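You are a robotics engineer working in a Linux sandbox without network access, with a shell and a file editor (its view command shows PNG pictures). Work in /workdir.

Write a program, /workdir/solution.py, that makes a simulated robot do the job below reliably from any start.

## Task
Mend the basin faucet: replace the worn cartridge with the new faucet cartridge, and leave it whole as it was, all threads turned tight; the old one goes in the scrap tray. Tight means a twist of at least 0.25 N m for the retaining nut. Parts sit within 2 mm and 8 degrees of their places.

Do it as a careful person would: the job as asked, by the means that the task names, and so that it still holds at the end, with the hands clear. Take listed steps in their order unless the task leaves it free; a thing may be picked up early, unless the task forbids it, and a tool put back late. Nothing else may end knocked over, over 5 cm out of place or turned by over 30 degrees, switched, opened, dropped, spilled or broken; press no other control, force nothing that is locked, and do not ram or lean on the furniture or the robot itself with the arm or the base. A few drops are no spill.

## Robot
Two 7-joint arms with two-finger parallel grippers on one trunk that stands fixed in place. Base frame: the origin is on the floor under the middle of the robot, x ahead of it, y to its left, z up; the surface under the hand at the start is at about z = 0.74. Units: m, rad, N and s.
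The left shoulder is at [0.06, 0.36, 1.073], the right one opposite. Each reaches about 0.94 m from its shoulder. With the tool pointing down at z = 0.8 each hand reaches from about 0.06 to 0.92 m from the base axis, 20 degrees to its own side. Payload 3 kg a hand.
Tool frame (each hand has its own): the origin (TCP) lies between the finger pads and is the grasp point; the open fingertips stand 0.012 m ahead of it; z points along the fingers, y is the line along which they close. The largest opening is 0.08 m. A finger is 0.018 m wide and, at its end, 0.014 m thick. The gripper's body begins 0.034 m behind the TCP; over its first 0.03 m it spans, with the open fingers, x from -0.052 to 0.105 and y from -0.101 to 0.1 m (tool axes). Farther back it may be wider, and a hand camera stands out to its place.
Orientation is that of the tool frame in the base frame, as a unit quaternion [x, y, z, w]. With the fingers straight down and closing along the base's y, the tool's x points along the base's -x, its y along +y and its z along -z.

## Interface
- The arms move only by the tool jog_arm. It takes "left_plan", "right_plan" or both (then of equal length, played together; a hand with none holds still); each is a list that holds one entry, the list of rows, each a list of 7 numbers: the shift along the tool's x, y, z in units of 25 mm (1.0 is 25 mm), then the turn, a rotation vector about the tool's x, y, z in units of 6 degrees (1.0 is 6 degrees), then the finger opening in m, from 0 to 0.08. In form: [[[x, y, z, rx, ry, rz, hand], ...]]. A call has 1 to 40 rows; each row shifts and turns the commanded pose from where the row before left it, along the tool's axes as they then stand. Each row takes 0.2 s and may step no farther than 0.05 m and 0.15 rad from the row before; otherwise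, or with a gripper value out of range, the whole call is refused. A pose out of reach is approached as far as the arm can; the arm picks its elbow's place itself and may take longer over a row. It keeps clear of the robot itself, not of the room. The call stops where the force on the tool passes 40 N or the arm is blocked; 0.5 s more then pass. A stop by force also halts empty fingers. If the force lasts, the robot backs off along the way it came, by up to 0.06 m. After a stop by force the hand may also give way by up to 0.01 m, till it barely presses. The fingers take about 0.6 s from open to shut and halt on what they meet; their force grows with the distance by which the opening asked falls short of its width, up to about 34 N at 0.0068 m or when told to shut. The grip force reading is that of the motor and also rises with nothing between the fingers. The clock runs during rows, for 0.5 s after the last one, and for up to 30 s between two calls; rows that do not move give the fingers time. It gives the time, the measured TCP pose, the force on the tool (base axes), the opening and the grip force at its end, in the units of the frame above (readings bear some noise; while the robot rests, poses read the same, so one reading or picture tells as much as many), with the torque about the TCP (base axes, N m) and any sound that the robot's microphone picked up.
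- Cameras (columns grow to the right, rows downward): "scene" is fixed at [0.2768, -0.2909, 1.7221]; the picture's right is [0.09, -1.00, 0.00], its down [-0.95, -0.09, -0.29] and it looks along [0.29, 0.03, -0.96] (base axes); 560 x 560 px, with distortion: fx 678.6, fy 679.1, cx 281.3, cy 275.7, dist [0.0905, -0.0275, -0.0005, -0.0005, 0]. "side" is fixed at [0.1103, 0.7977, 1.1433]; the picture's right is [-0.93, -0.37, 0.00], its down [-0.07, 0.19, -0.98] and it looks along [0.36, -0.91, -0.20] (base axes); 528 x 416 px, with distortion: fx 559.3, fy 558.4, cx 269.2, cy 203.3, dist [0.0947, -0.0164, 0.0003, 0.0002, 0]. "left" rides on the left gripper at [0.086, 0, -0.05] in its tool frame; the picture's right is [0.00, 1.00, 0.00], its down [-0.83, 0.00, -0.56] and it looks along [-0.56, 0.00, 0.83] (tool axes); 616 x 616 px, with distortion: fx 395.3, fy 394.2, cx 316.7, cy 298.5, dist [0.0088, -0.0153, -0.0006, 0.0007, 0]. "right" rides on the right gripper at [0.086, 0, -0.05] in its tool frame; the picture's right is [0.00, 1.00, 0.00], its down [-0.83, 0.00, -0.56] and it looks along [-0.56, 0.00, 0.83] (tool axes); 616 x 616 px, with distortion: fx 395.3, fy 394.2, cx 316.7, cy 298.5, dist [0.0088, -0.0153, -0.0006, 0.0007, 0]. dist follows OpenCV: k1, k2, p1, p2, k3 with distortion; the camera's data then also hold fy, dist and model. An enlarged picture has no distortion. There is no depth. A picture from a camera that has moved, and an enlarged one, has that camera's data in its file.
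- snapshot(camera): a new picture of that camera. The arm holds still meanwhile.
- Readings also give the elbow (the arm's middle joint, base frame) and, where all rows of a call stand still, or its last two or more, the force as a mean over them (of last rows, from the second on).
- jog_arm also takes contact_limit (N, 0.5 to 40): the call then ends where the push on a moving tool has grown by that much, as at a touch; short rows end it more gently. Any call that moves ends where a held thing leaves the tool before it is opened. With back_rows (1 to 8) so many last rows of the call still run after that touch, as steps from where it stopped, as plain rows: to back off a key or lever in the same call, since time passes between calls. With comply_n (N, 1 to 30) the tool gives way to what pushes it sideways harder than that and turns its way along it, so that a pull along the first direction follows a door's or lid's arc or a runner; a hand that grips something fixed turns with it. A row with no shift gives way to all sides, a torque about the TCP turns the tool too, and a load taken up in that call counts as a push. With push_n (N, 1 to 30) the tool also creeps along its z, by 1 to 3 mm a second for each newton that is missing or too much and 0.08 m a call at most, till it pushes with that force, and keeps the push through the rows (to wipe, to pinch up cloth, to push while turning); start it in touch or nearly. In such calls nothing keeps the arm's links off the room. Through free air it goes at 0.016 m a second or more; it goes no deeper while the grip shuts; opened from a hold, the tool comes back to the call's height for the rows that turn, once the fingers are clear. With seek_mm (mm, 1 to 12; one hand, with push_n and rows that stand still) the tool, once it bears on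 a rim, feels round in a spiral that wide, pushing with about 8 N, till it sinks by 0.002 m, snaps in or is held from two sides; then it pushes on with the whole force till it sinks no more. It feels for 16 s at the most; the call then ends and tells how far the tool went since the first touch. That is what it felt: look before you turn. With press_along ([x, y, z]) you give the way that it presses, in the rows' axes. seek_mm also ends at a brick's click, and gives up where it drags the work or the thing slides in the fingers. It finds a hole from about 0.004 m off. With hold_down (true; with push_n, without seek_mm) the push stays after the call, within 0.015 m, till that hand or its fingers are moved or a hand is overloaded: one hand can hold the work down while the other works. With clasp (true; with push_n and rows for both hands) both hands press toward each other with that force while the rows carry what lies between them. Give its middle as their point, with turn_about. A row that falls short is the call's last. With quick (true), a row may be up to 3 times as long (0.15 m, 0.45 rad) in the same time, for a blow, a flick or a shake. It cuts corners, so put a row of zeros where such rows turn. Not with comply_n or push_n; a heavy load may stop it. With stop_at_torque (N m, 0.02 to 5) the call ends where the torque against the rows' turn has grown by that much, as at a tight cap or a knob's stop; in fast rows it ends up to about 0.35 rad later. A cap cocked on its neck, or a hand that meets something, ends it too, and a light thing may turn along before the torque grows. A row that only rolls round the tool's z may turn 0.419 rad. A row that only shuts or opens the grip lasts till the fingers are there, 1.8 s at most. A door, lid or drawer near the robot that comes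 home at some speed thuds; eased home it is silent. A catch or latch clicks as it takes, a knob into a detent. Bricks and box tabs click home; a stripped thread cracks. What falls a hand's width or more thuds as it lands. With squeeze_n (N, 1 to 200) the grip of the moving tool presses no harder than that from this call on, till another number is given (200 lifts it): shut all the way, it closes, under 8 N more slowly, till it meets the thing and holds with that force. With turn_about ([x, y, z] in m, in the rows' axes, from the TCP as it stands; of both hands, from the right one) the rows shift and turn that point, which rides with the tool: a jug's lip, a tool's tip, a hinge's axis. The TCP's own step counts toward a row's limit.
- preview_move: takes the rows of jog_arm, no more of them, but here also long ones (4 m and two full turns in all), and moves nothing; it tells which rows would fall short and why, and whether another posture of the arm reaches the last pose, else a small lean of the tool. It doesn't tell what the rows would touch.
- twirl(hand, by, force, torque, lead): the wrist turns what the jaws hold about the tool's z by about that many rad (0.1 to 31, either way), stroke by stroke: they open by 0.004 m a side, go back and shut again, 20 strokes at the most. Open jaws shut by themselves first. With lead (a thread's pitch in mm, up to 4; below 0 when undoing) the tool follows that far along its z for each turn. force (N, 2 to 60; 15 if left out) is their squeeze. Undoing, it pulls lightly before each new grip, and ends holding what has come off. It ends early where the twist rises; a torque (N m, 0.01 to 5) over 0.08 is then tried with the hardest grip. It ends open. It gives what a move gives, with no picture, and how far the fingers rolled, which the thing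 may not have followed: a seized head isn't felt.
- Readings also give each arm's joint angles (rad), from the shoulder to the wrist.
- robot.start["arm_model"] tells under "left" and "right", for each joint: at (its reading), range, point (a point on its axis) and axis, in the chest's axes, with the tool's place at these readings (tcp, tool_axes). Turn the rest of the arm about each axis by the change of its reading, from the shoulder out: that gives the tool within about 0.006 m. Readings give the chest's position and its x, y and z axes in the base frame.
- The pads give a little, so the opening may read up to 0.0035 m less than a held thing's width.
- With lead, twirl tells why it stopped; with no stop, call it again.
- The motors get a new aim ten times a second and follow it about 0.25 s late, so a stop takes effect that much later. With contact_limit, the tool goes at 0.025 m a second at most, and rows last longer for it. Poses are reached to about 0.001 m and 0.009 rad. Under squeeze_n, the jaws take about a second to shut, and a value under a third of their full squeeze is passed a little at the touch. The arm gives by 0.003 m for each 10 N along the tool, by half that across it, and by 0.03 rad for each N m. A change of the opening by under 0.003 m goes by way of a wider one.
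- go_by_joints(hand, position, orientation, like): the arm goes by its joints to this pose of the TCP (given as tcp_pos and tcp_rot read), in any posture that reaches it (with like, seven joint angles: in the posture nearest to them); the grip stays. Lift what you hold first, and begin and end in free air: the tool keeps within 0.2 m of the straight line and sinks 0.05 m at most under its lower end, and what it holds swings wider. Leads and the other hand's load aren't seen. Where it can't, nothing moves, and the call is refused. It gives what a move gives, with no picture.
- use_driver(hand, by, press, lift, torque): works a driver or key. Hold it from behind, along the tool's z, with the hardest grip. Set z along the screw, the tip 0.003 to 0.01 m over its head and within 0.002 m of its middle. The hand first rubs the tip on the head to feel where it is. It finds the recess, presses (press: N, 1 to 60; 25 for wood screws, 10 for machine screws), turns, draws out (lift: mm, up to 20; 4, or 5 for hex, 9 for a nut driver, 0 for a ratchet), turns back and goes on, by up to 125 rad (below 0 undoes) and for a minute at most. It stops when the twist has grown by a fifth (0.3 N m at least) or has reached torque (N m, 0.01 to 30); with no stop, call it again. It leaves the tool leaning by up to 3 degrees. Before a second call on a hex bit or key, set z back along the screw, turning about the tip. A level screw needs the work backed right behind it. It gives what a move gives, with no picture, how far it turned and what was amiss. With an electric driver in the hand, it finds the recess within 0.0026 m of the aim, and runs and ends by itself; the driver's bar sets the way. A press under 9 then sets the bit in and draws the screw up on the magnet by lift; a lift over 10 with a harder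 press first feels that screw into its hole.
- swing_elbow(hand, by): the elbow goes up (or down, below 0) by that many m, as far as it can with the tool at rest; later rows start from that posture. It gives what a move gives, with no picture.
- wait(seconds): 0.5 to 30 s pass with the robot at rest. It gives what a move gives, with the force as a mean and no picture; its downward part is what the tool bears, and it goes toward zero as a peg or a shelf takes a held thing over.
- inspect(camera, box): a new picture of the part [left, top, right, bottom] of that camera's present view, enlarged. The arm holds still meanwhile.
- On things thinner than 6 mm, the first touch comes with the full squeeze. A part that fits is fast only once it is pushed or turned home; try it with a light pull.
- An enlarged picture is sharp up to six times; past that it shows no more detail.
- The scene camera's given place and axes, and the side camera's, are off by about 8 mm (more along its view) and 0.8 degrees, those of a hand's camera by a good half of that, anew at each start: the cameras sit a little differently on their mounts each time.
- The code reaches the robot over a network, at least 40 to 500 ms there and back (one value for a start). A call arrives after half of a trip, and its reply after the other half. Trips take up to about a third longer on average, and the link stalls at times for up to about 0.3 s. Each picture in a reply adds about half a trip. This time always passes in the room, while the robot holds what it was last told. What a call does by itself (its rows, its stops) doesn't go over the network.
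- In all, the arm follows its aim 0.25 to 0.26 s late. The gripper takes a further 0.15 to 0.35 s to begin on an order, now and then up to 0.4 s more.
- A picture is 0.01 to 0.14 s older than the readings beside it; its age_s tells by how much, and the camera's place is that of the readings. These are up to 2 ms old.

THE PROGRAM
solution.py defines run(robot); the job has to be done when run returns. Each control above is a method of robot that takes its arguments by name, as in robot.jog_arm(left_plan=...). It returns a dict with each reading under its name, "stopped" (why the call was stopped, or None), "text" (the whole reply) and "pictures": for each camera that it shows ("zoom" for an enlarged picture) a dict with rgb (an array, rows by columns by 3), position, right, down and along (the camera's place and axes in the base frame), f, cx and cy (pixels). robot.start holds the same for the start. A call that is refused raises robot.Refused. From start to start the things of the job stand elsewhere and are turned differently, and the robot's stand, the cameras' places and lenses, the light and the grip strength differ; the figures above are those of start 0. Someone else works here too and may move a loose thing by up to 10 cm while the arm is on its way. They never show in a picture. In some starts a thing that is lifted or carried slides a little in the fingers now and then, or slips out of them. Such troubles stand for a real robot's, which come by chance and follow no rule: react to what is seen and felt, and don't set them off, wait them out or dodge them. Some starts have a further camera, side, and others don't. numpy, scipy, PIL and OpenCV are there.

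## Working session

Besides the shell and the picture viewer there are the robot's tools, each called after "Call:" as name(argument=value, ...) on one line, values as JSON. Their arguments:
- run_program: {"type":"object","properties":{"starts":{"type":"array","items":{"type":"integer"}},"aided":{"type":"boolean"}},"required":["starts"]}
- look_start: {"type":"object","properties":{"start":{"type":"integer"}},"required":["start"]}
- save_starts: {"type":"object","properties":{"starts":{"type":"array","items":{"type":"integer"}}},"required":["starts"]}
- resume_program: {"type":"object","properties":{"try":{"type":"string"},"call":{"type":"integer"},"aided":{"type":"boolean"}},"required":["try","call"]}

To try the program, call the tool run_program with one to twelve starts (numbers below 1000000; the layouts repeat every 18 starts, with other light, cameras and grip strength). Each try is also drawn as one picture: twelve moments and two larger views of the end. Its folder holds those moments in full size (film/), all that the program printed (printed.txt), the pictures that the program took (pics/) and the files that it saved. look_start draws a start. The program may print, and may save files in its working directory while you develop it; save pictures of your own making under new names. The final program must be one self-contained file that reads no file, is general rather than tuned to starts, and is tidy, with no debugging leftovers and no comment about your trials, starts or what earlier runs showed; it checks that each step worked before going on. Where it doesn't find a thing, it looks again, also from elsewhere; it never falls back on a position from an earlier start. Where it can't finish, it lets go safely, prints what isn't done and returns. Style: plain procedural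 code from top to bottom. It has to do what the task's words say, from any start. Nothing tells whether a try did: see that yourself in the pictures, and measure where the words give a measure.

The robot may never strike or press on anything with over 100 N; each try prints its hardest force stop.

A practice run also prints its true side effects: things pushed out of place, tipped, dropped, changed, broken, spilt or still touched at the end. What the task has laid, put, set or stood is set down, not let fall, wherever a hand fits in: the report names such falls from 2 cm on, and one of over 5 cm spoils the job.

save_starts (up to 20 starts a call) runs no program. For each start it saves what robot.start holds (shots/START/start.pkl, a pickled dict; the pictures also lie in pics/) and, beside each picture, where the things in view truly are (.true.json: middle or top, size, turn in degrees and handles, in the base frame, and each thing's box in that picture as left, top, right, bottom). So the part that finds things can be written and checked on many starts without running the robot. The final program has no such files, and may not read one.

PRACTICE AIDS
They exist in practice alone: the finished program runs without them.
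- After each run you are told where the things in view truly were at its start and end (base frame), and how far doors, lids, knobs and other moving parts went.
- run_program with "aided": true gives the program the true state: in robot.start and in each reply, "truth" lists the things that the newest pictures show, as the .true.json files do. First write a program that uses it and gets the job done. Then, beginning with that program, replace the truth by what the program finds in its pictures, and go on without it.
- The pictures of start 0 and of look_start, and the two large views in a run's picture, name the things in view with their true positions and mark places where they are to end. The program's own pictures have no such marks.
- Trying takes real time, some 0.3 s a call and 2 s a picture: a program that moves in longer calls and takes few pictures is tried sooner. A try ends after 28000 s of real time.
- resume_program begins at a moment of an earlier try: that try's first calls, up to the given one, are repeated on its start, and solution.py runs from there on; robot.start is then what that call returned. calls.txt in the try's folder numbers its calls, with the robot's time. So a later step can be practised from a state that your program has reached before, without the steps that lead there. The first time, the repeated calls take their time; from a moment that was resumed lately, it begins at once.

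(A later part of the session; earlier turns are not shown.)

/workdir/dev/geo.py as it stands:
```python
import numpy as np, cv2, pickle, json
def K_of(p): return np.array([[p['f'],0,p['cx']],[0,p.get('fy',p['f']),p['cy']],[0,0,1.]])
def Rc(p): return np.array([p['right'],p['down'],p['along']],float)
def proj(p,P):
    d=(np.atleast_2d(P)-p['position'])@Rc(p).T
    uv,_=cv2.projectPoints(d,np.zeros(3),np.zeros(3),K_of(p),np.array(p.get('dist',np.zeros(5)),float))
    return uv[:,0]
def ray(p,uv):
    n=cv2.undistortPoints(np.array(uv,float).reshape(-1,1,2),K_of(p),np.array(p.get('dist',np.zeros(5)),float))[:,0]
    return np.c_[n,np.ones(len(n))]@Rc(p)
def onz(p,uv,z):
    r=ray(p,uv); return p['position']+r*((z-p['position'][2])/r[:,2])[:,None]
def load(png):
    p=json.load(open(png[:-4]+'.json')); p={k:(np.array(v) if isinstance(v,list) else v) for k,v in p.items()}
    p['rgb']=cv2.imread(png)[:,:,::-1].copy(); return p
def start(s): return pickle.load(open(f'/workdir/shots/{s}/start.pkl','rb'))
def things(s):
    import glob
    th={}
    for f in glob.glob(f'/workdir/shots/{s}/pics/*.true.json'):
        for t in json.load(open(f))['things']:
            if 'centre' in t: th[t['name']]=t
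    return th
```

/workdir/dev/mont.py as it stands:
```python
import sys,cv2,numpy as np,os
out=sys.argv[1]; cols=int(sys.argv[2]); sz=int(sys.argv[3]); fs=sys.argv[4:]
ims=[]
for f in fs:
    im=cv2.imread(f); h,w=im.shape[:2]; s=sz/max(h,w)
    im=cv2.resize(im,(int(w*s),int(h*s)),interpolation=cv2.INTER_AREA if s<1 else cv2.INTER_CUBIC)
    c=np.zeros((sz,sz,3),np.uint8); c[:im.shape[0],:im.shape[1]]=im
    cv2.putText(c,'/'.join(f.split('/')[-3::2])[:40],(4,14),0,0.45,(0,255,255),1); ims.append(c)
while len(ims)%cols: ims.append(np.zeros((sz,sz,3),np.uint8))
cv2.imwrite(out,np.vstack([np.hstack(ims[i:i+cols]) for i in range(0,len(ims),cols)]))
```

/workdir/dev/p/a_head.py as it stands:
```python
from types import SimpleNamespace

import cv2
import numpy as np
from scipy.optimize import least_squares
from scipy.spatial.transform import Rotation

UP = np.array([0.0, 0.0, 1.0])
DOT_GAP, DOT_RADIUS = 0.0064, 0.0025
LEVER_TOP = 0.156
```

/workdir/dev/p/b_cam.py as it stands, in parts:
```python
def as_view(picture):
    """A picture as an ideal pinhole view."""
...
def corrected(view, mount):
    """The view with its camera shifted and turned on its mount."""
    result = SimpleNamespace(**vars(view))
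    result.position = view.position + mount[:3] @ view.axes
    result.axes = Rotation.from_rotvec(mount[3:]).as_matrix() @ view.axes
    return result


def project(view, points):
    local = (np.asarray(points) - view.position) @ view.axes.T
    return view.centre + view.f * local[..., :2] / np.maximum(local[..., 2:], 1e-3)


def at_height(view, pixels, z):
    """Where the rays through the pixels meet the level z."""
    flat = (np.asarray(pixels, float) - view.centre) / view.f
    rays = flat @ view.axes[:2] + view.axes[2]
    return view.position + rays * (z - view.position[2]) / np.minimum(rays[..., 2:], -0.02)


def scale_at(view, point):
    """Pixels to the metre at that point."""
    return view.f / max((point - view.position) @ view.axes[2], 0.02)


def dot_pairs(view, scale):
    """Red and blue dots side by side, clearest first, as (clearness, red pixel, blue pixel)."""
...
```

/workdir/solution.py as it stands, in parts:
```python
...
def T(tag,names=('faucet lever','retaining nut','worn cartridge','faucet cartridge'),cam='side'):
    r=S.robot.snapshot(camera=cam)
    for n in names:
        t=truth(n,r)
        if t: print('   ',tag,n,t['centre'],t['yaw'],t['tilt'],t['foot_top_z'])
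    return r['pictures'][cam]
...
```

```bash
cd /workdir; cat > dev/p/c_move.py <<'EOF'


def heading(yaw):
    return np.array([np.cos(yaw), np.sin(yaw), 0.0])


def wrap(angle):
    return (angle + np.pi) % (2 * np.pi) - np.pi


def downward(yaw, pitch=0.0):
    """Tool axes: fingers down, the camera looking toward yaw. Pitch above 0 leans the fingers that way."""
    return Rotation.from_euler("ZY", [yaw, np.pi - pitch]).as_matrix()


def reading(job, name):
    return np.array(job.last[job.hand + "_" + name])


def tool_pose(job):
    return reading(job, "tcp_pos"), Rotation.from_quat(reading(job, "tcp_rot")).as_matrix()


def rows_between(start, start_axes, end, end_axes, opening, step, turn_step=0.14):
    """Rows along a straight line, eased in and out."""
    turn = Rotation.from_matrix(start_axes.T @ end_axes).as_rotvec()
    length = max(np.linalg.norm(end - start) / step, np.linalg.norm(turn) / turn_step)
    count = max(1, int(np.ceil(length)))
    shares = np.ones(count)
    if np.linalg.norm(end - start) > 0.012 and step > 0.006:
        shares = np.r_[0.4, np.ones(max(count - 1, 1)), 0.5, 0.15]
    rows, axes = [], start_axes
    for share in shares / shares.sum():
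        rows.append([*(axes.T @ (end - start) * share / 0.025), *(turn * share / np.radians(6)), opening])
        axes = axes @ Rotation.from_rotvec(turn * share).as_matrix()
    return rows


def jog(job, rows, **options):
    """Plays rows and keeps track of the commanded pose; tells why they were stopped, or None."""
    for first in range(0, len(rows), 40):
        part = [[float(value) for value in row] for row in rows[first:first + 40]]
        job.last = job.robot.jog_arm(**{job.hand + "_plan": [part]}, **options)
        for row in part:
            job.aim = job.aim + job.aim_axes @ np.array(row[:3]) * 0.025
            job.aim_axes = job.aim_axes @ Rotation.from_rotvec(np.array(row[3:6]) * np.radians(6)).as_matrix()
        position, axes = tool_pose(job)
        astray = np.linalg.norm(position - job.aim) > 0.003 or np.abs(axes - job.aim_axes).max() > 0.025
        if job.last["stopped"] or astray or "push_n" in options:
            job.aim, job.aim_axes = position, axes
        if job.last["stopped"]:
            return job.last["stopped"]
    return None


def move(job, *poses, step=0.035, **options):
    """Straight lines through the poses, each (position, axes)."""
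    rows, start, start_axes = [], job.aim, job.aim_axes
    for end, end_axes in poses:
        rows += rows_between(start, start_axes, end, end_axes, job.opening, step)
        start, start_axes = end, end_axes
    return jog(job, rows, **options)


def use_hand(job, hand):
    job.hand = hand
    job.aim, job.aim_axes = tool_pose(job)
    job.opening = float(np.clip(reading(job, "grip_width"), 0, 0.08))


def look(job, camera=None):
    view = as_view(job.robot.snapshot(camera=camera or job.hand)["pictures"][camera or job.hand])
    return view if camera else corrected(view, job.mount)
EOF
cat > dev/e8.py <<'EOF'
import pickle
def run(robot):
    job=SimpleNamespace(robot=robot,last=robot.start,mount=np.zeros(6))
    v=as_view(robot.start['pictures']['scene'])
    c,r,b=dot_pairs(v,scale_at(v,at_height(v,v.centre,0.896)))[0]
    R,B=at_height(v,[r,b],0.896); top=(R+B)/2; yaw=np.arctan2(*(R-B)[1::-1])-np.pi/2
    hand='left' if top[1]>0 else 'right'; other='right' if hand=='left' else 'left'
    use_hand(job,other)
    sh=np.array([0.06,0.36 if other=='left' else -0.36,0]); d=(job.aim-sh)*[1,1,0]
    print(move(job,(sh+d/np.linalg.norm(d)*0.33+UP*1.15,job.aim_axes)),reading(job,'elbow'))
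    use_hand(job,hand)
    F,L=heading(yaw),heading(yaw+np.pi/2)
    log=[]
    move(job,(top*[1,1,0]-0.03*F+UP*max(1.04,job.aim[2]),downward(yaw)))
    for (f,l,h,y,p) in [(-0.01,0,0.10,0,0),(0,0,0.08,-1.1,0),(0,0,0.045,-1.1,0),(-0.03,0.0,0.045,0,0),(0,0,0.045,1.1,0),(0,0,0.08,1.1,0),(0.03,0.0,0.10,0,-0.45),(-0.07,0.02,0.05,0,0.35),
          (-0.08,0.10,0.14,0,-0.25),(-0.08,-0.03,0.14,0,-0.25),(-0.10,0.22,0.12,0,-0.1)]:
        st=move(job,(top+f*F+l*L+h*UP,downward(yaw+y,p)))
        r=robot.snapshot(camera=hand)
        log.append({k:v for k,v in r.items()})
        p_,R_=tool_pose(job); pic=r['pictures'][hand]
        print(st,((p_-job.aim)*1000).round(1),(R_.T@(pic['position']-p_)).round(4),reading(job,'elbow'))
    pickle.dump((hand,log),open('cal.pkl','wb'))
EOF
cat dev/p/a_head.py dev/p/b_cam.py dev/p/c_move.py dev/e8.py > solution.py; python3 -c "
exec(open('/workdir/solution.py').read())
print(downward(0).round(3)); print(downward(0.3,0.2).round(3))"
```

```text
[[-1.  0.  0.]
 [ 0.  1.  0.]
 [-0.  0. -1.]]
[[-0.936 -0.296  0.19 ]
 [-0.29   0.955  0.059]
 [-0.199  0.    -0.98 ]]
```

Call:
run_program(starts=[1,5,6,7,12,17], aided=true)

```text
start 1: the program ran to its end; ended at 39 s after 24 calls; force stops 0; side effects: none; picture: runs/009_start1/film.png
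truly, at the start (base frame, m): faucet cartridge middle [0.685, 0.191, 0.773], turned 175.0 degrees; retaining nut middle [0.75, 0.297, 0.839], turned -45.0 degrees; faucet lever middle [0.728, 0.275, 0.88], turned -45.0 degrees; worn cartridge middle [0.748, 0.296, 0.843], turned -45.0 degrees; scrap tray top [0.64, 0.456, 0.744], turned -42.0 degrees; number zero tile middle [0.43, 0.454, 0.789], turned -45.0 degrees; number three tile middle [0.401, 0.483, 0.789], turned -45.0 degrees; number nine tile middle [0.372, 0.512, 0.789], turned -45.0 degrees; measuring jug middle [0.773, -0.32, 1.02], turned -135.0 degrees; number one tile middle [0.343, 0.541, 0.789], turned -45.0 degrees; number six tile middle [0.314, 0.57, 0.789], turned -45.0 degrees; tile holder middle [0.343, 0.541, 0.754], turned -45.0 degrees; number zero tile middle [0.285, 0.599, 0.789], turned -45.0 degrees; scrap tray middle [0.64, 0.456, 0.757], turned -42.0 degrees; oak number board middle [0.431, 0.629, 0.757], turned -45.0 degrees
truly, at the end (base frame, m): faucet cartridge middle [0.685, 0.191, 0.773], turned 175.0 degrees; retaining nut middle [0.75, 0.297, 0.839], turned -45.0 degrees; faucet lever middle [0.728, 0.275, 0.88], turned -45.0 degrees; worn cartridge middle [0.748, 0.296, 0.843], turned -45.0 degrees; scrap tray top [0.64, 0.456, 0.744], turned -42.0 degrees; number zero tile middle [0.43, 0.454, 0.789], turned -45.0 degrees; number three tile middle [0.401, 0.483, 0.789], turned -45.0 degrees; number nine tile middle [0.372, 0.512, 0.789], turned -45.0 degrees; scrap tray middle [0.64, 0.456, 0.757], turned -42.0 degrees; number one tile middle [0.343, 0.541, 0.789], turned -45.0 degrees; tile holder middle [0.343, 0.541, 0.754], turned -45.0 degrees; oak number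 board middle [0.431, 0.629, 0.757], turned -45.0 degrees; spares tub lid middle [0.582, -0.511, 1.054], turned -135.0 degrees; spares tub middle [0.582, -0.511, 0.998], turned -135.0 degrees
None [-0.0777 -0.4214  1.3595]
None [ 0.7 -0.7 -0.6] [ 0.0859 -0.0002 -0.0499] [0.2707 0.3491 1.3218]
None [ 0.6  0.1 -0.3] [ 0.086   0.0001 -0.0496] [0.2804 0.3673 1.3143]
None [ 0.9  0.2 -0. ] [ 0.0863  0.0003 -0.0498] [0.293  0.3656 1.302 ]
None [0.3 0.2 0.2] [ 0.0853  0.0001 -0.0497] [0.2729 0.3403 1.318 ]
None [ 0.6  0.2 -0.8] [ 0.0862 -0.0002 -0.0498] [0.285  0.3232 1.3042]
None [0.9 0.8 0.1] [ 0.0861 -0.0002 -0.0496] [0.2774 0.3271 1.3149]
None [-0.1 -0.6  0.9] [ 0.0854 -0.0001 -0.0499] [0.3391 0.3794 1.2368]
None [-0.7  0.5 -0.6] [ 0.086  -0.0002 -0.0497] [0.2224 0.3193 1.3524]
None [ 0.7 -0.2  0.6] [ 0.0857  0.0003 -0.0499] [0.1821 0.357  1.3745]
None [-0.5  0.4 -0.4] [ 0.0856  0.0002 -0.0503] [0.2693 0.3307 1.3223]
None [1.  0.9 0.8] [ 0.0859 -0.0004 -0.0496] [0.0795 0.367  1.3991]

start 5: the program ran to its end; ended at 39 s after 24 calls; force stops 0; side effects: none; picture: runs/009_start5/film.png
truly, at the start (base frame, m): faucet cartridge middle [0.426, -0.095, 0.773], turned -133.0 degrees; retaining nut middle [0.59, -0.32, 0.839], turned -90.0 degrees; faucet lever middle [0.559, -0.32, 0.88], turned -90.0 degrees; worn cartridge middle [0.588, -0.32, 0.843], turned -90.0 degrees; scrap tray top [0.58, -0.132, 0.744], turned 124.0 degrees; number zero tile middle [0.475, 0.017, 0.789], turned -90.0 degrees; number three tile middle [0.475, 0.058, 0.789], turned -90.0 degrees; number nine tile middle [0.475, 0.099, 0.789], turned -90.0 degrees; number one tile middle [0.475, 0.14, 0.789], turned -90.0 degrees; number six tile middle [0.475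, 0.181, 0.789], turned -90.0 degrees; oak number board middle [0.6, 0.14, 0.757], turned -90.0 degrees; scrap tray middle [0.58, -0.132, 0.757], turned 124.0 degrees; tile holder middle [0.475, 0.14, 0.754], turned -90.0 degrees; number zero tile middle [0.475, 0.222, 0.789], turned -90.0 degrees; measuring jug middle [0.17, -0.773, 1.02], turned 180.0 degrees; leaflet middle [0.796, -0.243, 0.873], turned -88.0 degrees
truly, at the end (base frame, m): faucet cartridge middle [0.426, -0.095, 0.773], turned -133.0 degrees; retaining nut middle [0.59, -0.32, 0.839], turned -90.0 degrees; faucet lever middle [0.559, -0.32, 0.88], turned -90.0 degrees; worn cartridge middle [0.588, -0.32, 0.843], turned -90.0 degrees; scrap tray top [0.58, -0.132, 0.744], turned 124.0 degrees; number zero tile middle [0.475, 0.017, 0.789], turned -90.0 degrees; number three tile middle [0.475, 0.058, 0.789], turned -90.0 degrees; scrap tray middle [0.58, -0.132, 0.757], turned 124.0 degrees; number nine tile middle [0.475, 0.099, 0.789], turned -90.0 degrees; number one tile middle [0.475, 0.14, 0.789], turned -90.0 degrees; tile holder middle [0.475, 0.14, 0.754], turned -90.0 degrees; number six tile middle [0.475, 0.181, 0.789], turned -90.0 degrees; oak number board middle [0.6, 0.14, 0.757], turned -90.0 degrees; number zero tile middle [0.475, 0.222, 0.789], turned -90.0 degrees; leaflet middle [0.796, -0.243, 0.873], turned -88.0 degrees; number eight tile middle [0.475, 0.263, 0.789], turned -90.0 degrees
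None [-0.0775  0.4315  1.3624]
None [0.1 0.  1.3] [ 0.0862 -0.0002 -0.0504] [ 0.1355 -0.3553  1.3913]
None [ 0.3  0.2 -0. ] [ 0.0862 -0.0005 -0.0506] [ 0.152  -0.3513  1.3863]
None [-0.2  0.2 -0.7] [ 0.0861  0.0001 -0.0508] [ 0.1694 -0.3444  1.3791]
None [-0.1  0.1 -0.1] [ 0.0863  0.0003 -0.0509] [ 0.1482 -0.352   1.3896]
None [ 1.3  0.5 -0.1] [ 0.0869  0.0004 -0.0505] [ 0.1759 -0.3484  1.3778]
None [-0.5 -0.3 -1.8] [ 0.0865  0.0003 -0.0509] [ 0.1563 -0.3528  1.3842]
None [0.1 0.1 0.4] [ 0.0863 -0.0006 -0.0508] [ 0.2458 -0.3294  1.3423]
None [ 0.5  0.3 -0.7] [ 0.0863 -0.0005 -0.0511] [ 0.0893 -0.3627  1.4005]
None [ 1.3 -0.6 -0.7] [ 0.0863 -0.0005 -0.0507] [ 0.1142 -0.346   1.3988]
None [ 0.3 -0.6 -0.7] [ 0.0861  0.0002 -0.0509] [ 0.0976 -0.3685  1.3952]
None [ 0.9  0.7 -0.1] [ 0.0861 -0.0005 -0.0508] [ 0.1159 -0.3257  1.3956]

start 6: the program ran to its end; ended at 32 s after 24 calls; force stops 0; side effects: none; picture: runs/009_start6/film.png
truly, at the start (base frame, m): faucet cartridge middle [0.405, -0.22, 0.773], turned 171.0 degrees; retaining nut middle [0.54, -0.32, 0.839], turned -90.0 degrees; faucet lever middle [0.509, -0.32, 0.88], turned -90.0 degrees; worn cartridge middle [0.538, -0.32, 0.843], turned -90.0 degrees; scrap tray top [0.575, -0.13, 0.744], turned -87.0 degrees; number zero tile middle [0.425, 0.017, 0.789], turned -90.0 degrees; number three tile middle [0.425, 0.058, 0.789], turned -90.0 degrees; number nine tile middle [0.425, 0.099, 0.789], turned -90.0 degrees; number one tile middle [0.425, 0.14, 0.789], turned -90.0 degrees; oak number board middle [0.55, 0.14, 0.757], turned -90.0 degrees; number six tile middle [0.425, 0.181, 0.789], turned -90.0 degrees; scrap tray middle [0.575, -0.13, 0.757], turned -87.0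 degrees; tile holder middle [0.425, 0.14, 0.754], turned -90.0 degrees; number zero tile middle [0.425, 0.222, 0.789], turned -90.0 degrees; measuring jug middle [0.12, -0.773, 1.02], turned 180.0 degrees
truly, at the end (base frame, m): faucet cartridge middle [0.405, -0.22, 0.773], turned 171.0 degrees; retaining nut middle [0.54, -0.32, 0.839], turned -90.0 degrees; faucet lever middle [0.509, -0.32, 0.88], turned -90.0 degrees; worn cartridge middle [0.538, -0.32, 0.843], turned -90.0 degrees; scrap tray top [0.575, -0.13, 0.744], turned -87.0 degrees; number zero tile middle [0.425, 0.017, 0.789], turned -90.0 degrees; number three tile middle [0.425, 0.058, 0.789], turned -90.0 degrees; number nine tile middle [0.425, 0.099, 0.789], turned -90.0 degrees; scrap tray middle [0.575, -0.13, 0.757], turned -87.0 degrees; number one tile middle [0.425, 0.14, 0.789], turned -90.0 degrees; tile holder middle [0.425, 0.14, 0.754], turned -90.0 degrees; number six tile middle [0.425, 0.181, 0.789], turned -90.0 degrees; oak number board middle [0.55, 0.14, 0.757], turned -90.0 degrees; number zero tile middle [0.425, 0.222, 0.789], turned -90.0 degrees; number eight tile middle [0.425, 0.263, 0.789], turned -90.0 degrees; leaflet middle [0.781, -0.284, 0.873], turned -94.0 degrees
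None [-0.076   0.426   1.3609]
None [ 0.1 -0.6 -1. ] [ 0.0857  0.0001 -0.0502] [ 0.1058 -0.3472  1.3971]
None [-0.2  0.6 -0.6] [ 0.0862  0.     -0.05  ] [ 0.1266 -0.3498  1.391 ]
None [-0.1  0.7  0.3] [ 0.0858  0.0001 -0.05  ] [ 0.1479 -0.3501  1.388 ]
None [ 0.5  0.8 -0.2] [ 0.0855  0.0001 -0.0499] [ 0.1221 -0.3491  1.3919]
None [ 0.4 -0.4  0.2] [ 0.0857 -0.0002 -0.0502] [ 0.1492 -0.3504  1.3868]
None [ 0.3 -0.3  0.6] [ 0.0854 -0.0007 -0.0498] [ 0.1286 -0.3496  1.3919]
None [-0.2  0.6  0.3] [ 0.0854 -0.     -0.0503] [ 0.2189 -0.3535  1.3573]
None [-0.4  0.  -0. ] [ 0.0854  0.     -0.0505] [ 0.0575 -0.3398  1.3993]
None [ 0.3 -0.3 -0.1] [ 0.0854  0.0003 -0.0499] [ 0.0813 -0.3383  1.3995]
None [-0.1  0.3 -0.2] [ 0.0858  0.0001 -0.0503] [ 0.0644 -0.3507  1.3978]
None [ 1.1  0.4 -0.6] [ 0.0859  0.0002 -0.0503] [ 0.0931 -0.3199  1.3955]

start 7: the program ran to its end; ended at 29 s after 24 calls; force stops 0; side effects: none; picture: runs/009_start7/film.png
truly, at the start (base frame, m): faucet cartridge middle [0.72, -0.043, 0.773], turned 144.0 degrees; retaining nut middle [0.74, -0.32, 0.839], turned -90.0 degrees; faucet lever middle [0.709, -0.32, 0.88], turned -90.0 degrees; worn cartridge middle [0.738, -0.32, 0.843], turned -90.0 degrees; scrap tray top [0.607, -0.226, 0.744], turned 84.0 degrees; number zero tile middle [0.625, 0.017, 0.789], turned -90.0 degrees; number three tile middle [0.625, 0.058, 0.789], turned -90.0 degrees; number nine tile middle [0.625, 0.099, 0.789], turned -90.0 degrees; number one tile middle [0.625, 0.14, 0.789], turned -90.0 degrees; number six tile middle [0.625, 0.181, 0.789], turned -90.0 degrees; measuring jug middle [0.32, -0.773, 1.02], turned 180.0 degrees; tile holder middle [0.625, 0.14, 0.754], turned -90.0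 degrees; number zero tile middle [0.625, 0.222, 0.789], turned -90.0 degrees
truly, at the end (base frame, m): faucet cartridge middle [0.72, -0.043, 0.773], turned 144.0 degrees; retaining nut middle [0.74, -0.32, 0.839], turned -90.0 degrees; faucet lever middle [0.709, -0.32, 0.88], turned -90.0 degrees; worn cartridge middle [0.738, -0.32, 0.843], turned -90.0 degrees; scrap tray top [0.607, -0.226, 0.744], turned 84.0 degrees; number zero tile middle [0.625, 0.017, 0.789], turned -90.0 degrees; number three tile middle [0.625, 0.058, 0.789], turned -90.0 degrees; scrap tray middle [0.607, -0.226, 0.757], turned 84.0 degrees; number nine tile middle [0.625, 0.099, 0.789], turned -90.0 degrees; number one tile middle [0.625, 0.14, 0.789], turned -90.0 degrees; tile holder middle [0.625, 0.14, 0.754], turned -90.0 degrees; number six tile middle [0.625, 0.181, 0.789], turned -90.0 degrees; oak number board middle [0.75, 0.14, 0.757], turned -90.0 degrees; number zero tile middle [0.625, 0.222, 0.789], turned -90.0 degrees; number eight tile middle [0.625, 0.263, 0.789], turned -90.0 degrees; leaflet middle [0.944, -0.338, 0.873], turned -81.0 degrees
None [-0.0739  0.4306  1.3639]
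None [-1.4 -0.6  1.4] [ 0.0861 -0.0001 -0.0504] [ 0.2572 -0.3538  1.3347]
None [-0.5 -0.   0.3] [ 0.0862 -0.0001 -0.0511] [ 0.27   -0.3363  1.3195]
None [ 0.1 -1.   1. ] [ 0.0859  0.0002 -0.051 ] [ 0.2803 -0.3374  1.3111]
None [-1.3  0.6  0.4] [ 0.086   0.0001 -0.0509] [ 0.2605 -0.3548  1.3339]
None [-0.1  1.1 -0.9] [ 0.0867 -0.0003 -0.0507] [ 0.2853 -0.3722  1.3118]
None [-0.7  0.9  1. ] [ 0.0865 -0.0002 -0.0504] [ 0.272 -0.375  1.321]
stopped in row 1 (right hand): the arm was blocked; the commanded pose is now the measured one [0. 0. 0.] [ 0.0863  0.0003 -0.0512] [ 0.2869 -0.4878  1.2698]
stopped in row 3 (right hand): the arm was blocked (forearm on something outside); the commanded pose is now the measured one [0. 0. 0.] [ 0.0864 -0.0002 -0.0508] [ 0.2848 -0.4917  1.2744]
None [-0.7 -0.3 -0.7] [ 0.0864  0.     -0.0509] [ 0.267  -0.4198  1.3162]
stopped in row 4 (right hand): the arm was blocked (forearm on something outside); the commanded pose is now the measured one [0. 0. 0.] [ 0.0862  0.     -0.0507] [ 0.2504 -0.4262  1.3322]
None [-0.   1.4  0.1] [ 0.0865  0.0002 -0.0509] [ 0.2656 -0.3751  1.3251]

start 12: the program ran to its end; ended at 31 s after 24 calls; force stops 0; side effects: none; picture: runs/009_start12/film.png
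truly, at the start (base frame, m): faucet cartridge middle [0.424, -0.241, 0.773], turned -109.0 degrees; retaining nut middle [0.54, -0.32, 0.839], turned -90.0 degrees; faucet lever middle [0.509, -0.32, 0.88], turned -90.0 degrees; worn cartridge middle [0.538, -0.32, 0.843], turned -90.0 degrees; scrap tray top [0.477, -0.097, 0.744], turned 10.0 degrees; number zero tile middle [0.425, 0.017, 0.789], turned -90.0 degrees; number three tile middle [0.425, 0.058, 0.789], turned -90.0 degrees; oak number board middle [0.55, 0.14, 0.757], turned -90.0 degrees; scrap tray middle [0.477, -0.097, 0.757], turned 10.0 degrees; tile holder middle [0.425, 0.14, 0.754], turned -90.0 degrees
truly, at the end (base frame, m): faucet cartridge middle [0.424, -0.241, 0.773], turned -109.0 degrees; retaining nut middle [0.54, -0.32, 0.839], turned -90.0 degrees; faucet lever middle [0.509, -0.32, 0.88], turned -90.0 degrees; worn cartridge middle [0.538, -0.32, 0.843], turned -90.0 degrees; scrap tray top [0.477, -0.097, 0.744], turned 10.0 degrees; number zero tile middle [0.425, 0.017, 0.789], turned -90.0 degrees; scrap tray middle [0.477, -0.097, 0.757], turned 10.0 degrees; number three tile middle [0.425, 0.058, 0.789], turned -90.0 degrees; number nine tile middle [0.425, 0.099, 0.789], turned -90.0 degrees; number one tile middle [0.425, 0.14, 0.789], turned -90.0 degrees; tile holder middle [0.425, 0.14, 0.754], turned -90.0 degrees; oak number board middle [0.55, 0.14, 0.757], turned -90.0 degrees
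None [-0.0769  0.4207  1.3657]
None [-1.8 -0.3  0.1] [ 0.0864  0.     -0.0506] [ 0.08   -0.3493  1.3977]
None [-0.8  0.3  0.5] [ 0.0856 -0.0001 -0.0501] [ 0.1026 -0.3463  1.3951]
None [ 0.1 -0.9  0.1] [ 0.0863 -0.0001 -0.0505] [ 0.1254 -0.3512  1.3936]
None [ 0.2 -0.1 -0.2] [ 0.0865 -0.0002 -0.0507] [ 0.0975 -0.3508  1.3959]
None [0.2 0.5 0.1] [ 0.0864 -0.     -0.0506] [ 0.1273 -0.3543  1.3948]
None [-0.5  1.2 -0.5] [ 0.0866 -0.0001 -0.0504] [ 0.1005 -0.3538  1.3968]
None [-0.7 -0.4 -0.3] [ 0.0862 -0.0002 -0.0505] [ 0.1944 -0.359   1.3722]
None [ 0.1 -1.1  0.9] [ 0.0861 -0.0001 -0.0511] [ 0.0263 -0.3438  1.3966]
None [-0.  -0.4  0.5] [ 0.0859 -0.0009 -0.0506] [ 0.0526 -0.3399  1.402 ]
None [-0.4 -0.2  0.7] [ 0.0863  0.0002 -0.0507] [ 0.0381 -0.3516  1.3992]
None [-0.4  0.9 -2. ] [ 0.0864 -0.0006 -0.0509] [ 0.0589 -0.3288  1.3973]

start 17: the program ran to its end; ended at 33 s after 24 calls; force stops 0; side effects: none; picture: runs/009_start17/film.png
truly, at the start (base frame, m): faucet cartridge middle [0.47, -0.378, 0.773], turned 175.0 degrees; retaining nut middle [0.54, -0.32, 0.839], turned -90.0 degrees; faucet lever middle [0.509, -0.32, 0.88], turned -90.0 degrees; worn cartridge middle [0.538, -0.32, 0.843], turned -90.0 degrees; scrap tray top [0.575, -0.13, 0.744], turned -87.0 degrees; number zero tile middle [0.425, 0.017, 0.789], turned -90.0 degrees; number three tile middle [0.425, 0.058, 0.789], turned -90.0 degrees; number nine tile middle [0.425, 0.099, 0.789], turned -90.0 degrees; scrap tray middle [0.575, -0.13, 0.757], turned -87.0 degrees; number one tile middle [0.425, 0.14, 0.789], turned -90.0 degrees; number six tile middle [0.425, 0.181, 0.789], turned -90.0 degrees; oak number board middle [0.55, 0.14, 0.757], turned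 -90.0 degrees; tile holder middle [0.425, 0.14, 0.754], turned -90.0 degrees; number zero tile middle [0.425, 0.222, 0.789], turned -90.0 degrees; leaflet middle [0.775, -0.224, 0.873], turned -93.0 degrees; measuring jug middle [0.12, -0.773, 1.02], turned 180.0 degrees
truly, at the end (base frame, m): faucet cartridge middle [0.47, -0.378, 0.773], turned 175.0 degrees; retaining nut middle [0.54, -0.32, 0.839], turned -90.0 degrees; faucet lever middle [0.509, -0.32, 0.88], turned -90.0 degrees; worn cartridge middle [0.538, -0.32, 0.843], turned -90.0 degrees; scrap tray top [0.575, -0.13, 0.744], turned -87.0 degrees; number zero tile middle [0.425, 0.017, 0.789], turned -90.0 degrees; number three tile middle [0.425, 0.058, 0.789], turned -90.0 degrees; number nine tile middle [0.425, 0.099, 0.789], turned -90.0 degrees; scrap tray middle [0.575, -0.13, 0.757], turned -87.0 degrees; number one tile middle [0.425, 0.14, 0.789], turned -90.0 degrees; tile holder middle [0.425, 0.14, 0.754], turned -90.0 degrees; number six tile middle [0.425, 0.181, 0.789], turned -90.0 degrees; oak number board middle [0.55, 0.14, 0.757], turned -90.0 degrees; number zero tile middle [0.425, 0.222, 0.789], turned -90.0 degrees; leaflet middle [0.775, -0.224, 0.873], turned -93.0 degrees; number eight tile middle [0.425, 0.263, 0.789], turned -90.0 degrees
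None [-0.055   0.4602  1.3611]
None [-0.4  0.2  0.1] [ 0.0851  0.0001 -0.0493] [ 0.0972 -0.3611  1.3989]
None [-0.3  0.3  0.3] [ 0.0853 -0.0003 -0.0484] [ 0.1161 -0.3604  1.3967]
None [0.1 0.3 0.1] [ 0.0851 -0.0003 -0.0493] [ 0.1392 -0.3541  1.3918]
None [-0.2 -0.2 -0.1] [ 0.0856  0.0004 -0.0494] [ 0.1121 -0.3553  1.3942]
None [-0.1  0.3 -0.7] [ 0.0853  0.0003 -0.0493] [ 0.143  -0.3514  1.39  ]
None [-0.2  0.3 -0.4] [ 0.0851  0.0004 -0.0492] [ 0.1194 -0.3582  1.3914]
None [ 0.   0.1 -0.1] [ 0.0855  0.0001 -0.0492] [ 0.2116 -0.344   1.3623]
None [-0.3  0.   0.1] [ 0.0854  0.0007 -0.0494] [ 0.0462 -0.3604  1.3989]
None [-0.6 -0.9 -0.1] [ 0.0855  0.0001 -0.0489] [ 0.072  -0.3547  1.3997]
None [-0.3  0.8 -0.3] [ 0.0854  0.0003 -0.0491] [ 0.0573 -0.3753  1.4027]
None [ 0.1  0.1 -0.9] [ 0.0852  0.0002 -0.0495] [ 0.0786 -0.3375  1.3963]
```

```bash
cd /workdir; cat > dev/t_cal.py <<'EOF'
import sys,pickle; sys.path.insert(0,'dev')
import geo
exec(open('dev/p/a_head.py').read()+open('dev/p/b_cam.py').read()+open('dev/p/c_move.py').read())
np.set_printoptions(linewidth=200,suppress=True)
for s in [1,5,6,7,12,17]:
    hand,log=pickle.load(open(f'runs/009_start{s}/cal.pkl','rb'))
    A=np.array(geo.things(s)['retaining nut']['centre']); top=A*[1,1,0]+[0,0,0.896]; yaw0=np.radians(45 if s==1 else 0)
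    obs=[]
    for r in log:
        v=as_view(r['pictures'][hand]); u=project(v,top)
        pr=[p for p in dot_pairs(v,scale_at(v,top)) if np.linalg.norm(p[1]-u)<60]
        obs.append((v,np.array(pr[0][1:]),pr[0][0]) if pr else None)
    print(s,[None if o is None else round(float(o[2]),2) for o in obs])
    for sub in ([0,1,2,3,4,5,6,7,8,9,10],[0,1,2,3,4,5],[0,1,2,4,5,7],[0,2,5,7]):
        O=[obs[i] for i in sub if obs[i]]
        def res(x):
            d=x[6:9]+np.outer([1,-1],heading(x[9]+np.pi/2))*x[10]/2
            return np.r_[np.concatenate([((project(corrected(v,x[:6]),d)-uv)/scale_at(v,top)*1e4).ravel() for v,uv,_ in O]),x[:3]/0.004,x[3:6]/0.008]
        f=least_squares(res,np.r_[np.zeros(6),top,yaw0,0.006],x_scale=0.001)
        x=f.x; print('   mount',(x[:3]*1000).round(1),np.degrees(x[3:6]).round(2),'top err',((x[6:9]-top)*1000).round(2),'yaw %.2f gap %.2f rms(mm) %.3f'%(np.degrees(x[9]-yaw0),x[10]*1000,np.sqrt(np.mean(f.fun[:-6]**2))/10))
        if len(sub)==11: np.save(f'runs/009_start{s}/mount.npy',x)
EOF
python3 dev/t_cal.py; python3 dev/mont.py pics/m.png 4 400 $(ls runs/009_start5/pics/*right.png | tail -11) runs/009_start1/pics/024_left.png
```

```text
1 [0.92, 1.11, 1.1, 0.94, 0.88, 0.79, 0.94, 0.6, 0.9, 0.98, None]
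   mount [-5.3 -1.8 -4.6] [ 0.39 -0.47  0.46] top err [-0.3   0.22 -8.15] yaw -0.03 gap 5.98 rms(mm) 0.088
   mount [-4.9 -3.3 -1.6] [ 0.18 -0.34  0.24] top err [ -0.35   0.16 -11.77] yaw -0.31 gap 5.97 rms(mm) 0.049
   mount [-5.4 -1.8 -2.4] [ 0.03 -0.51  0.5 ] top err [-0.42  0.29 -9.86] yaw 0.00 gap 5.93 rms(mm) 0.052
   mount [-5.6 -2.9  0.9] [-0.07 -0.63  0.13] top err [ -0.75   0.28 -12.32] yaw -0.38 gap 5.88 rms(mm) 0.015
5 [0.96, 1.1, 1.13, 1.06, 0.91, 0.86, 0.97, 0.63, 0.84, 0.9, None]
   mount [ 0.9 -0.4 -3.8] [-0.17 -0.1  -0.08] top err [-0.29 -0.35 -6.97] yaw 0.16 gap 6.00 rms(mm) 0.087
   mount [ 0.8 -3.2 -0.8] [ 0.02 -0.11 -0.19] top err [ -0.27  -0.41 -10.94] yaw 0.01 gap 6.00 rms(mm) 0.072
   mount [ 0.9 -0.9 -1.8] [-0.21 -0.07 -0.34] top err [-0.4  -0.37 -8.22] yaw -0.14 gap 5.95 rms(mm) 0.072
   mount [ 0.7 -1.2 -1.7] [-0.05 -0.17 -0.21] top err [-0.35 -0.17 -7.84] yaw -0.05 gap 5.93 rms(mm) 0.012
6 [1.07, 1.03, 1.06, 0.98, 0.83, 0.81, 0.97, 0.89, 0.95, 1.02, None]
   mount [  0.3  -0.  -11.7] [ 0.47  0.11 -0.07] top err [ 0.26  0.19 -6.99] yaw -0.11 gap 5.98 rms(mm) 0.078
   mount [ 0.2 -5.6 -3.7] [ 0.57  0.07 -0.14] top err [  0.23   0.19 -16.44] yaw -0.21 gap 5.97 rms(mm) 0.056
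   mount [ 0.4 -0.9 -7. ] [ 0.25  0.14 -0.54] top err [ 0.21  0.58 -9.83] yaw -0.65 gap 5.87 rms(mm) 0.042
   mount [ 0.6 -1.3 -5.6] [ 0.24  0.17 -0.69] top err [  0.17   0.77 -10.7 ] yaw -0.94 gap 5.86 rms(mm) 0.019
7 [1.01, 1.1, 1.14, 1.09, 0.87, 0.73, 0.8, 0.86, 0.95, 1.06, None]
   mount [-5.6 -0.8 -2.5] [-0.34 -0.53  0.17] top err [ 0.   -0.5  -7.53] yaw -0.26 gap 6.02 rms(mm) 0.140
   mount [-5.3 -1.7 -0.8] [-0.31 -0.42  0.17] top err [ 0.04 -0.63 -9.14] yaw -0.26 gap 5.99 rms(mm) 0.078
   mount [-5.3 -4.  -1.3] [ 0.09 -0.39  0.01] top err [  0.27  -0.59 -11.23] yaw -0.46 gap 6.10 rms(mm) 0.060
   mount [-5.6 -2.6 -0.1] [-0.13 -0.52 -0.13] top err [-0.03 -0.58 -9.88] yaw -0.56 gap 6.01 rms(mm) 0.023
12 [1.03, 1.11, 1.14, 1.1, 0.92, 0.89, 0.96, 0.73, 1.0, 0.98, None]
   mount [1.5 0.2 0.6] [-0.3  -0.01  0.49] top err [-0.06  0.07 -7.16] yaw -0.12 gap 5.99 rms(mm) 0.055
   mount [ 1.9 -0.3  0.6] [-0.21  0.15  0.31] top err [ 0.03  0.02 -7.51] yaw -0.33 gap 6.00 rms(mm) 0.038
   mount [ 1.6 -0.2  2.4] [-0.4   0.04  0.54] top err [-0.18  0.01 -8.33] yaw -0.05 gap 5.95 rms(mm) 0.033
   mount [1.9 0.  2. ] [-0.39  0.11  0.63] top err [-0.12  0.06 -7.96] yaw 0.09 gap 5.96 rms(mm) 0.014
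17 [1.0, 1.09, 1.1, 0.99, 0.82, 0.7, 0.94, 0.77, 0.99, 0.95, None]
   mount [  2.7  -1.3 -12.2] [0.3  0.12 0.12] top err [-0.12 -0.14 -7.42] yaw -0.07 gap 5.98 rms(mm) 0.107
   mount [ 2.7 -6.  -4.5] [ 0.07  0.09 -0.15] top err [ -0.12  -0.23 -16.98] yaw -0.35 gap 5.97 rms(mm) 0.084
   mount [ 3.1 -2.1 -6.7] [-0.28  0.25 -0.42] top err [ -0.19  -0.26 -11.89] yaw -0.70 gap 5.90 rms(mm) 0.076
   mount [ 3.3 -2.5 -6.5] [-0.27  0.3  -0.55] top err [ -0.25  -0.31 -12.28] yaw -0.84 gap 5.91 rms(mm) 0.013[ WARN:0@0.246] global loadsave.cpp:275 findDecoder imread_('runs/009_start1/pics/024_left.png'): can't open/read file: check file path/integrity
Traceback (most recent call last):
  File "/workdir/dev/mont.py", line 5, in <module>
    im=cv2.imread(f); h,w=im.shape[:2]; s=sz/max(h,w)
                          ^^^^^^^^
AttributeError: 'NoneType' object has no attribute 'shape'
```

View /workdir/pics/m.png

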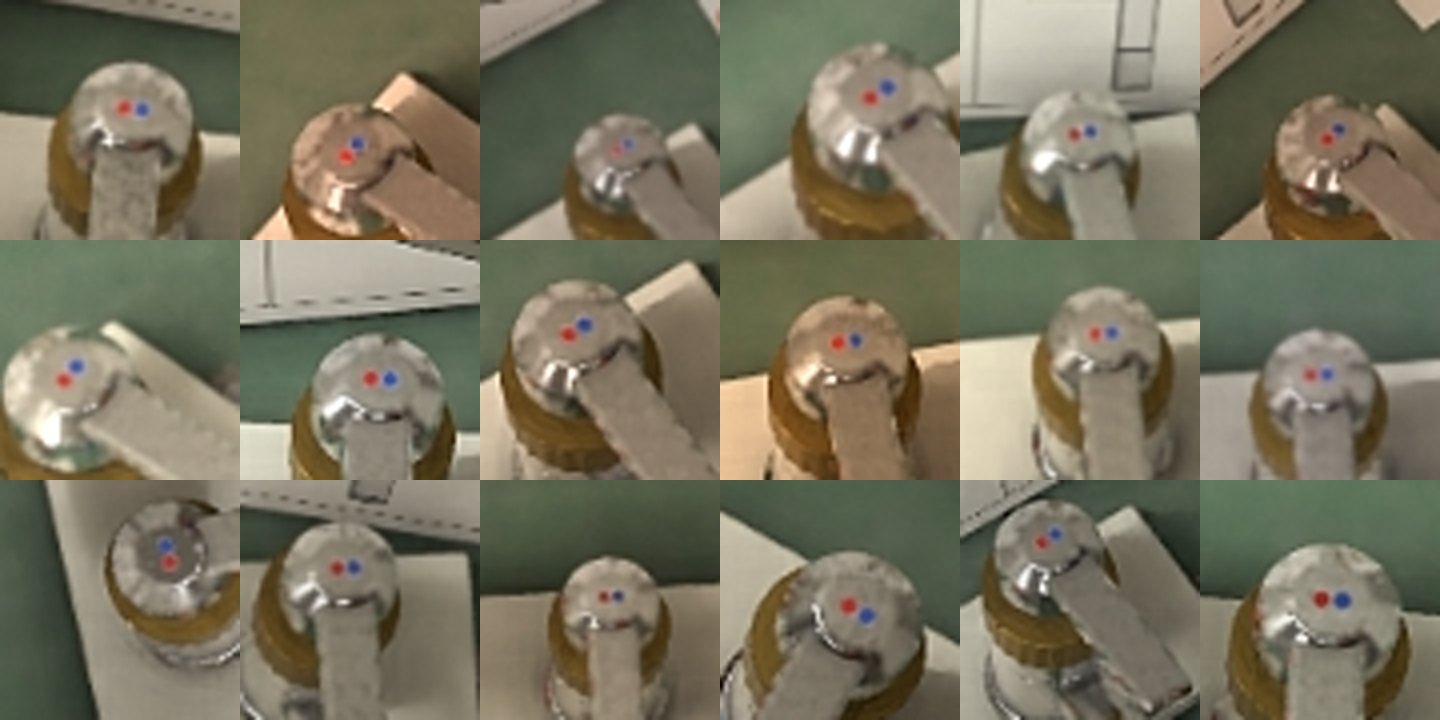

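```bash
cd /workdir; python3 dev/mont.py pics/m.png 4 400 $(ls runs/009_start5/pics/*right.png | tail -11 | sed -n '1p;3p;9p;11p') $(ls runs/009_start1/pics/*left.png | tail -3|head -2) $(ls runs/009_start7/pics/*right.png | tail -3| sed -n '1p;3p') $(ls runs/009_start12/pics/*right.png | tail -3| head -2) $(ls runs/009_start17/pics/*right.png | tail -3| head -2)
```

```text
(no output)
```

View /workdir/pics/m.png

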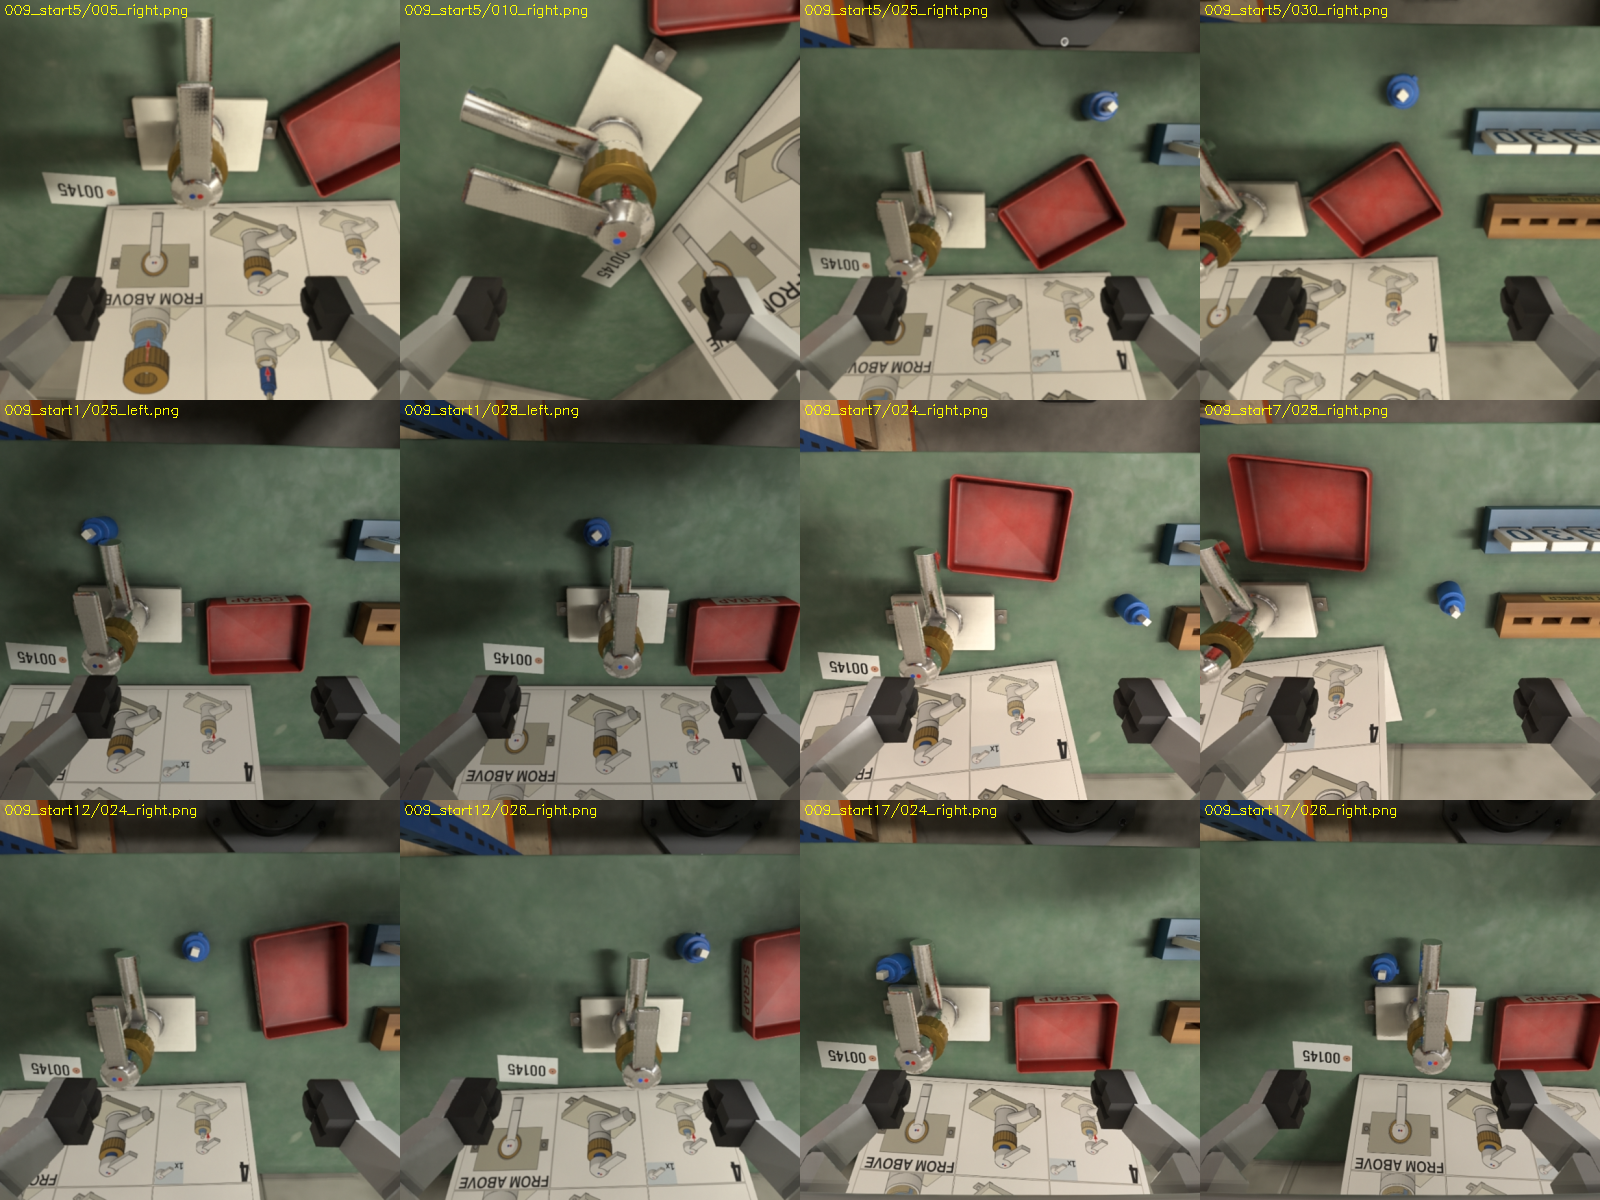

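```bash
cd /workdir; cat > dev/base.py <<'EOF'
import sys,pickle,glob,json; sys.path.insert(0,'/workdir/dev')
import geo
for f_ in sorted(glob.glob('/workdir/dev/p/[a-y]_*.py')): exec(compile(open(f_).read(),f_,'exec'))
np.set_printoptions(linewidth=200,suppress=True)
def V(png,mount=None):
    v=as_view(geo.load(png)); return v if mount is None else corrected(v,mount)
def circ(c,r,n=90,R=np.eye(3)):
    a=np.linspace(0,2*np.pi,n); return c+(np.c_[np.cos(a),np.sin(a),0*a]*r)@R.T
def draw(im,v,P,col=(0,255,255),k=1):
    cv2.polylines(im,[np.round((project(v,P)*k+(k-1)/2)*16).astype(np.int32)],False,col,1,cv2.LINE_AA,4)
EOF
cat > dev/t_dim.py <<'EOF'
exec(open('dev/base.py').read())
top=np.array([0.64,-0.32,0.8887]); O=[]
for f in sorted(glob.glob('runs/002_start0/pics/0*_right.png'))+['runs/003_start0/pics/006_right.png']:
    v=V(f); u=project(v,top)
    pr=[p for p in dot_pairs(v,scale_at(v,top)) if np.linalg.norm(p[1]-u)<70]
    if pr: O.append((v,np.array(pr[0][1:])))
def res(x):
    d=x[6:9]+np.outer([1,-1],heading(x[9]+np.pi/2))*0.003
    return np.r_[np.concatenate([((project(corrected(v,x[:6]),d)-uv)/scale_at(v,top)*1e4).ravel() for v,uv in O]),x[:3]/0.01,x[3:6]/0.01,(x[6:9]-top)/0.0002]
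f=least_squares(res,np.r_[np.zeros(6),top,0],x_scale=0.001); m=f.x[:6]; print(len(O),f.x.round(4),np.abs(f.fun).max()); np.save('dev/mount0.npy',m)
A=np.array([0.64,-0.32,0.74]); ims=[]
def cart(im,v,c,yaw):
    for r,h in [(.0175,0),(.0175,.040),(.012,.040),(.012,.050)]: draw(im,v,circ(c+UP*h,r))
    F,L=heading(yaw),heading(yaw+np.pi/2)
    for h in (.05,.066): draw(im,v,np.array([c+UP*h+.0045*(a*F+b*L) for a,b in [(1,1),(1,-1),(-1,-1),(-1,1),(1,1)]]),(0,0,255))
    for h in (.016,.038): draw(im,v,np.array([c+UP*h+(a*F+b*L) for a,b in [(.0175,.003),(.0205,.003),(.0205,-.003),(.0175,-.003)]]),(0,0,255))
for f,what in [('002_start0/pics/011_zoom','n'),('007_start0/pics/194_zoom','n'),('005_start0/pics/186_zoom','o'),('005_start0/pics/208_zoom','r'),('003_start0/pics/036_zoom','nut'),('002_start0/pics/020_zoom','lev')]:
    v=V('runs/'+f+'.png',m); im=v.rgb[:,:,::-1].copy()
    if what=='n': cart(im,v,np.array([0.546,-0.277,0.74]),np.radians(118))
    if what=='o': cart(im,v,A+UP*0.07,np.pi)
    if what in('o','r'):
        for r,h in [(.0215,.093),(.0183,.093),(.024,.084)]: draw(im,v,circ(A+UP*h,r),(255,255,0))
    if what in('nut','lev'):
        for r,h in [(.027,.087),(.027,.111),(.013,.111)]: draw(im,v,circ(A+UP*h,r))
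    if what=='lev':
        for r,h in [(.021,.124),(.021,.140),(.012,.1487)]: draw(im,v,circ(A+UP*h,r),(255,255,0))
    ims.append(im)
cv2.imwrite('pics/m.png',np.vstack([np.hstack(ims[:3]),np.hstack(ims[3:])]))
EOF
python3 dev/t_dim.py
```

```text
7 [-0.0058 -0.0005 -0.0061 -0.0082  0.0068  0.0064  0.6401 -0.32    0.8887  0.0102] 10.968616637536764
```

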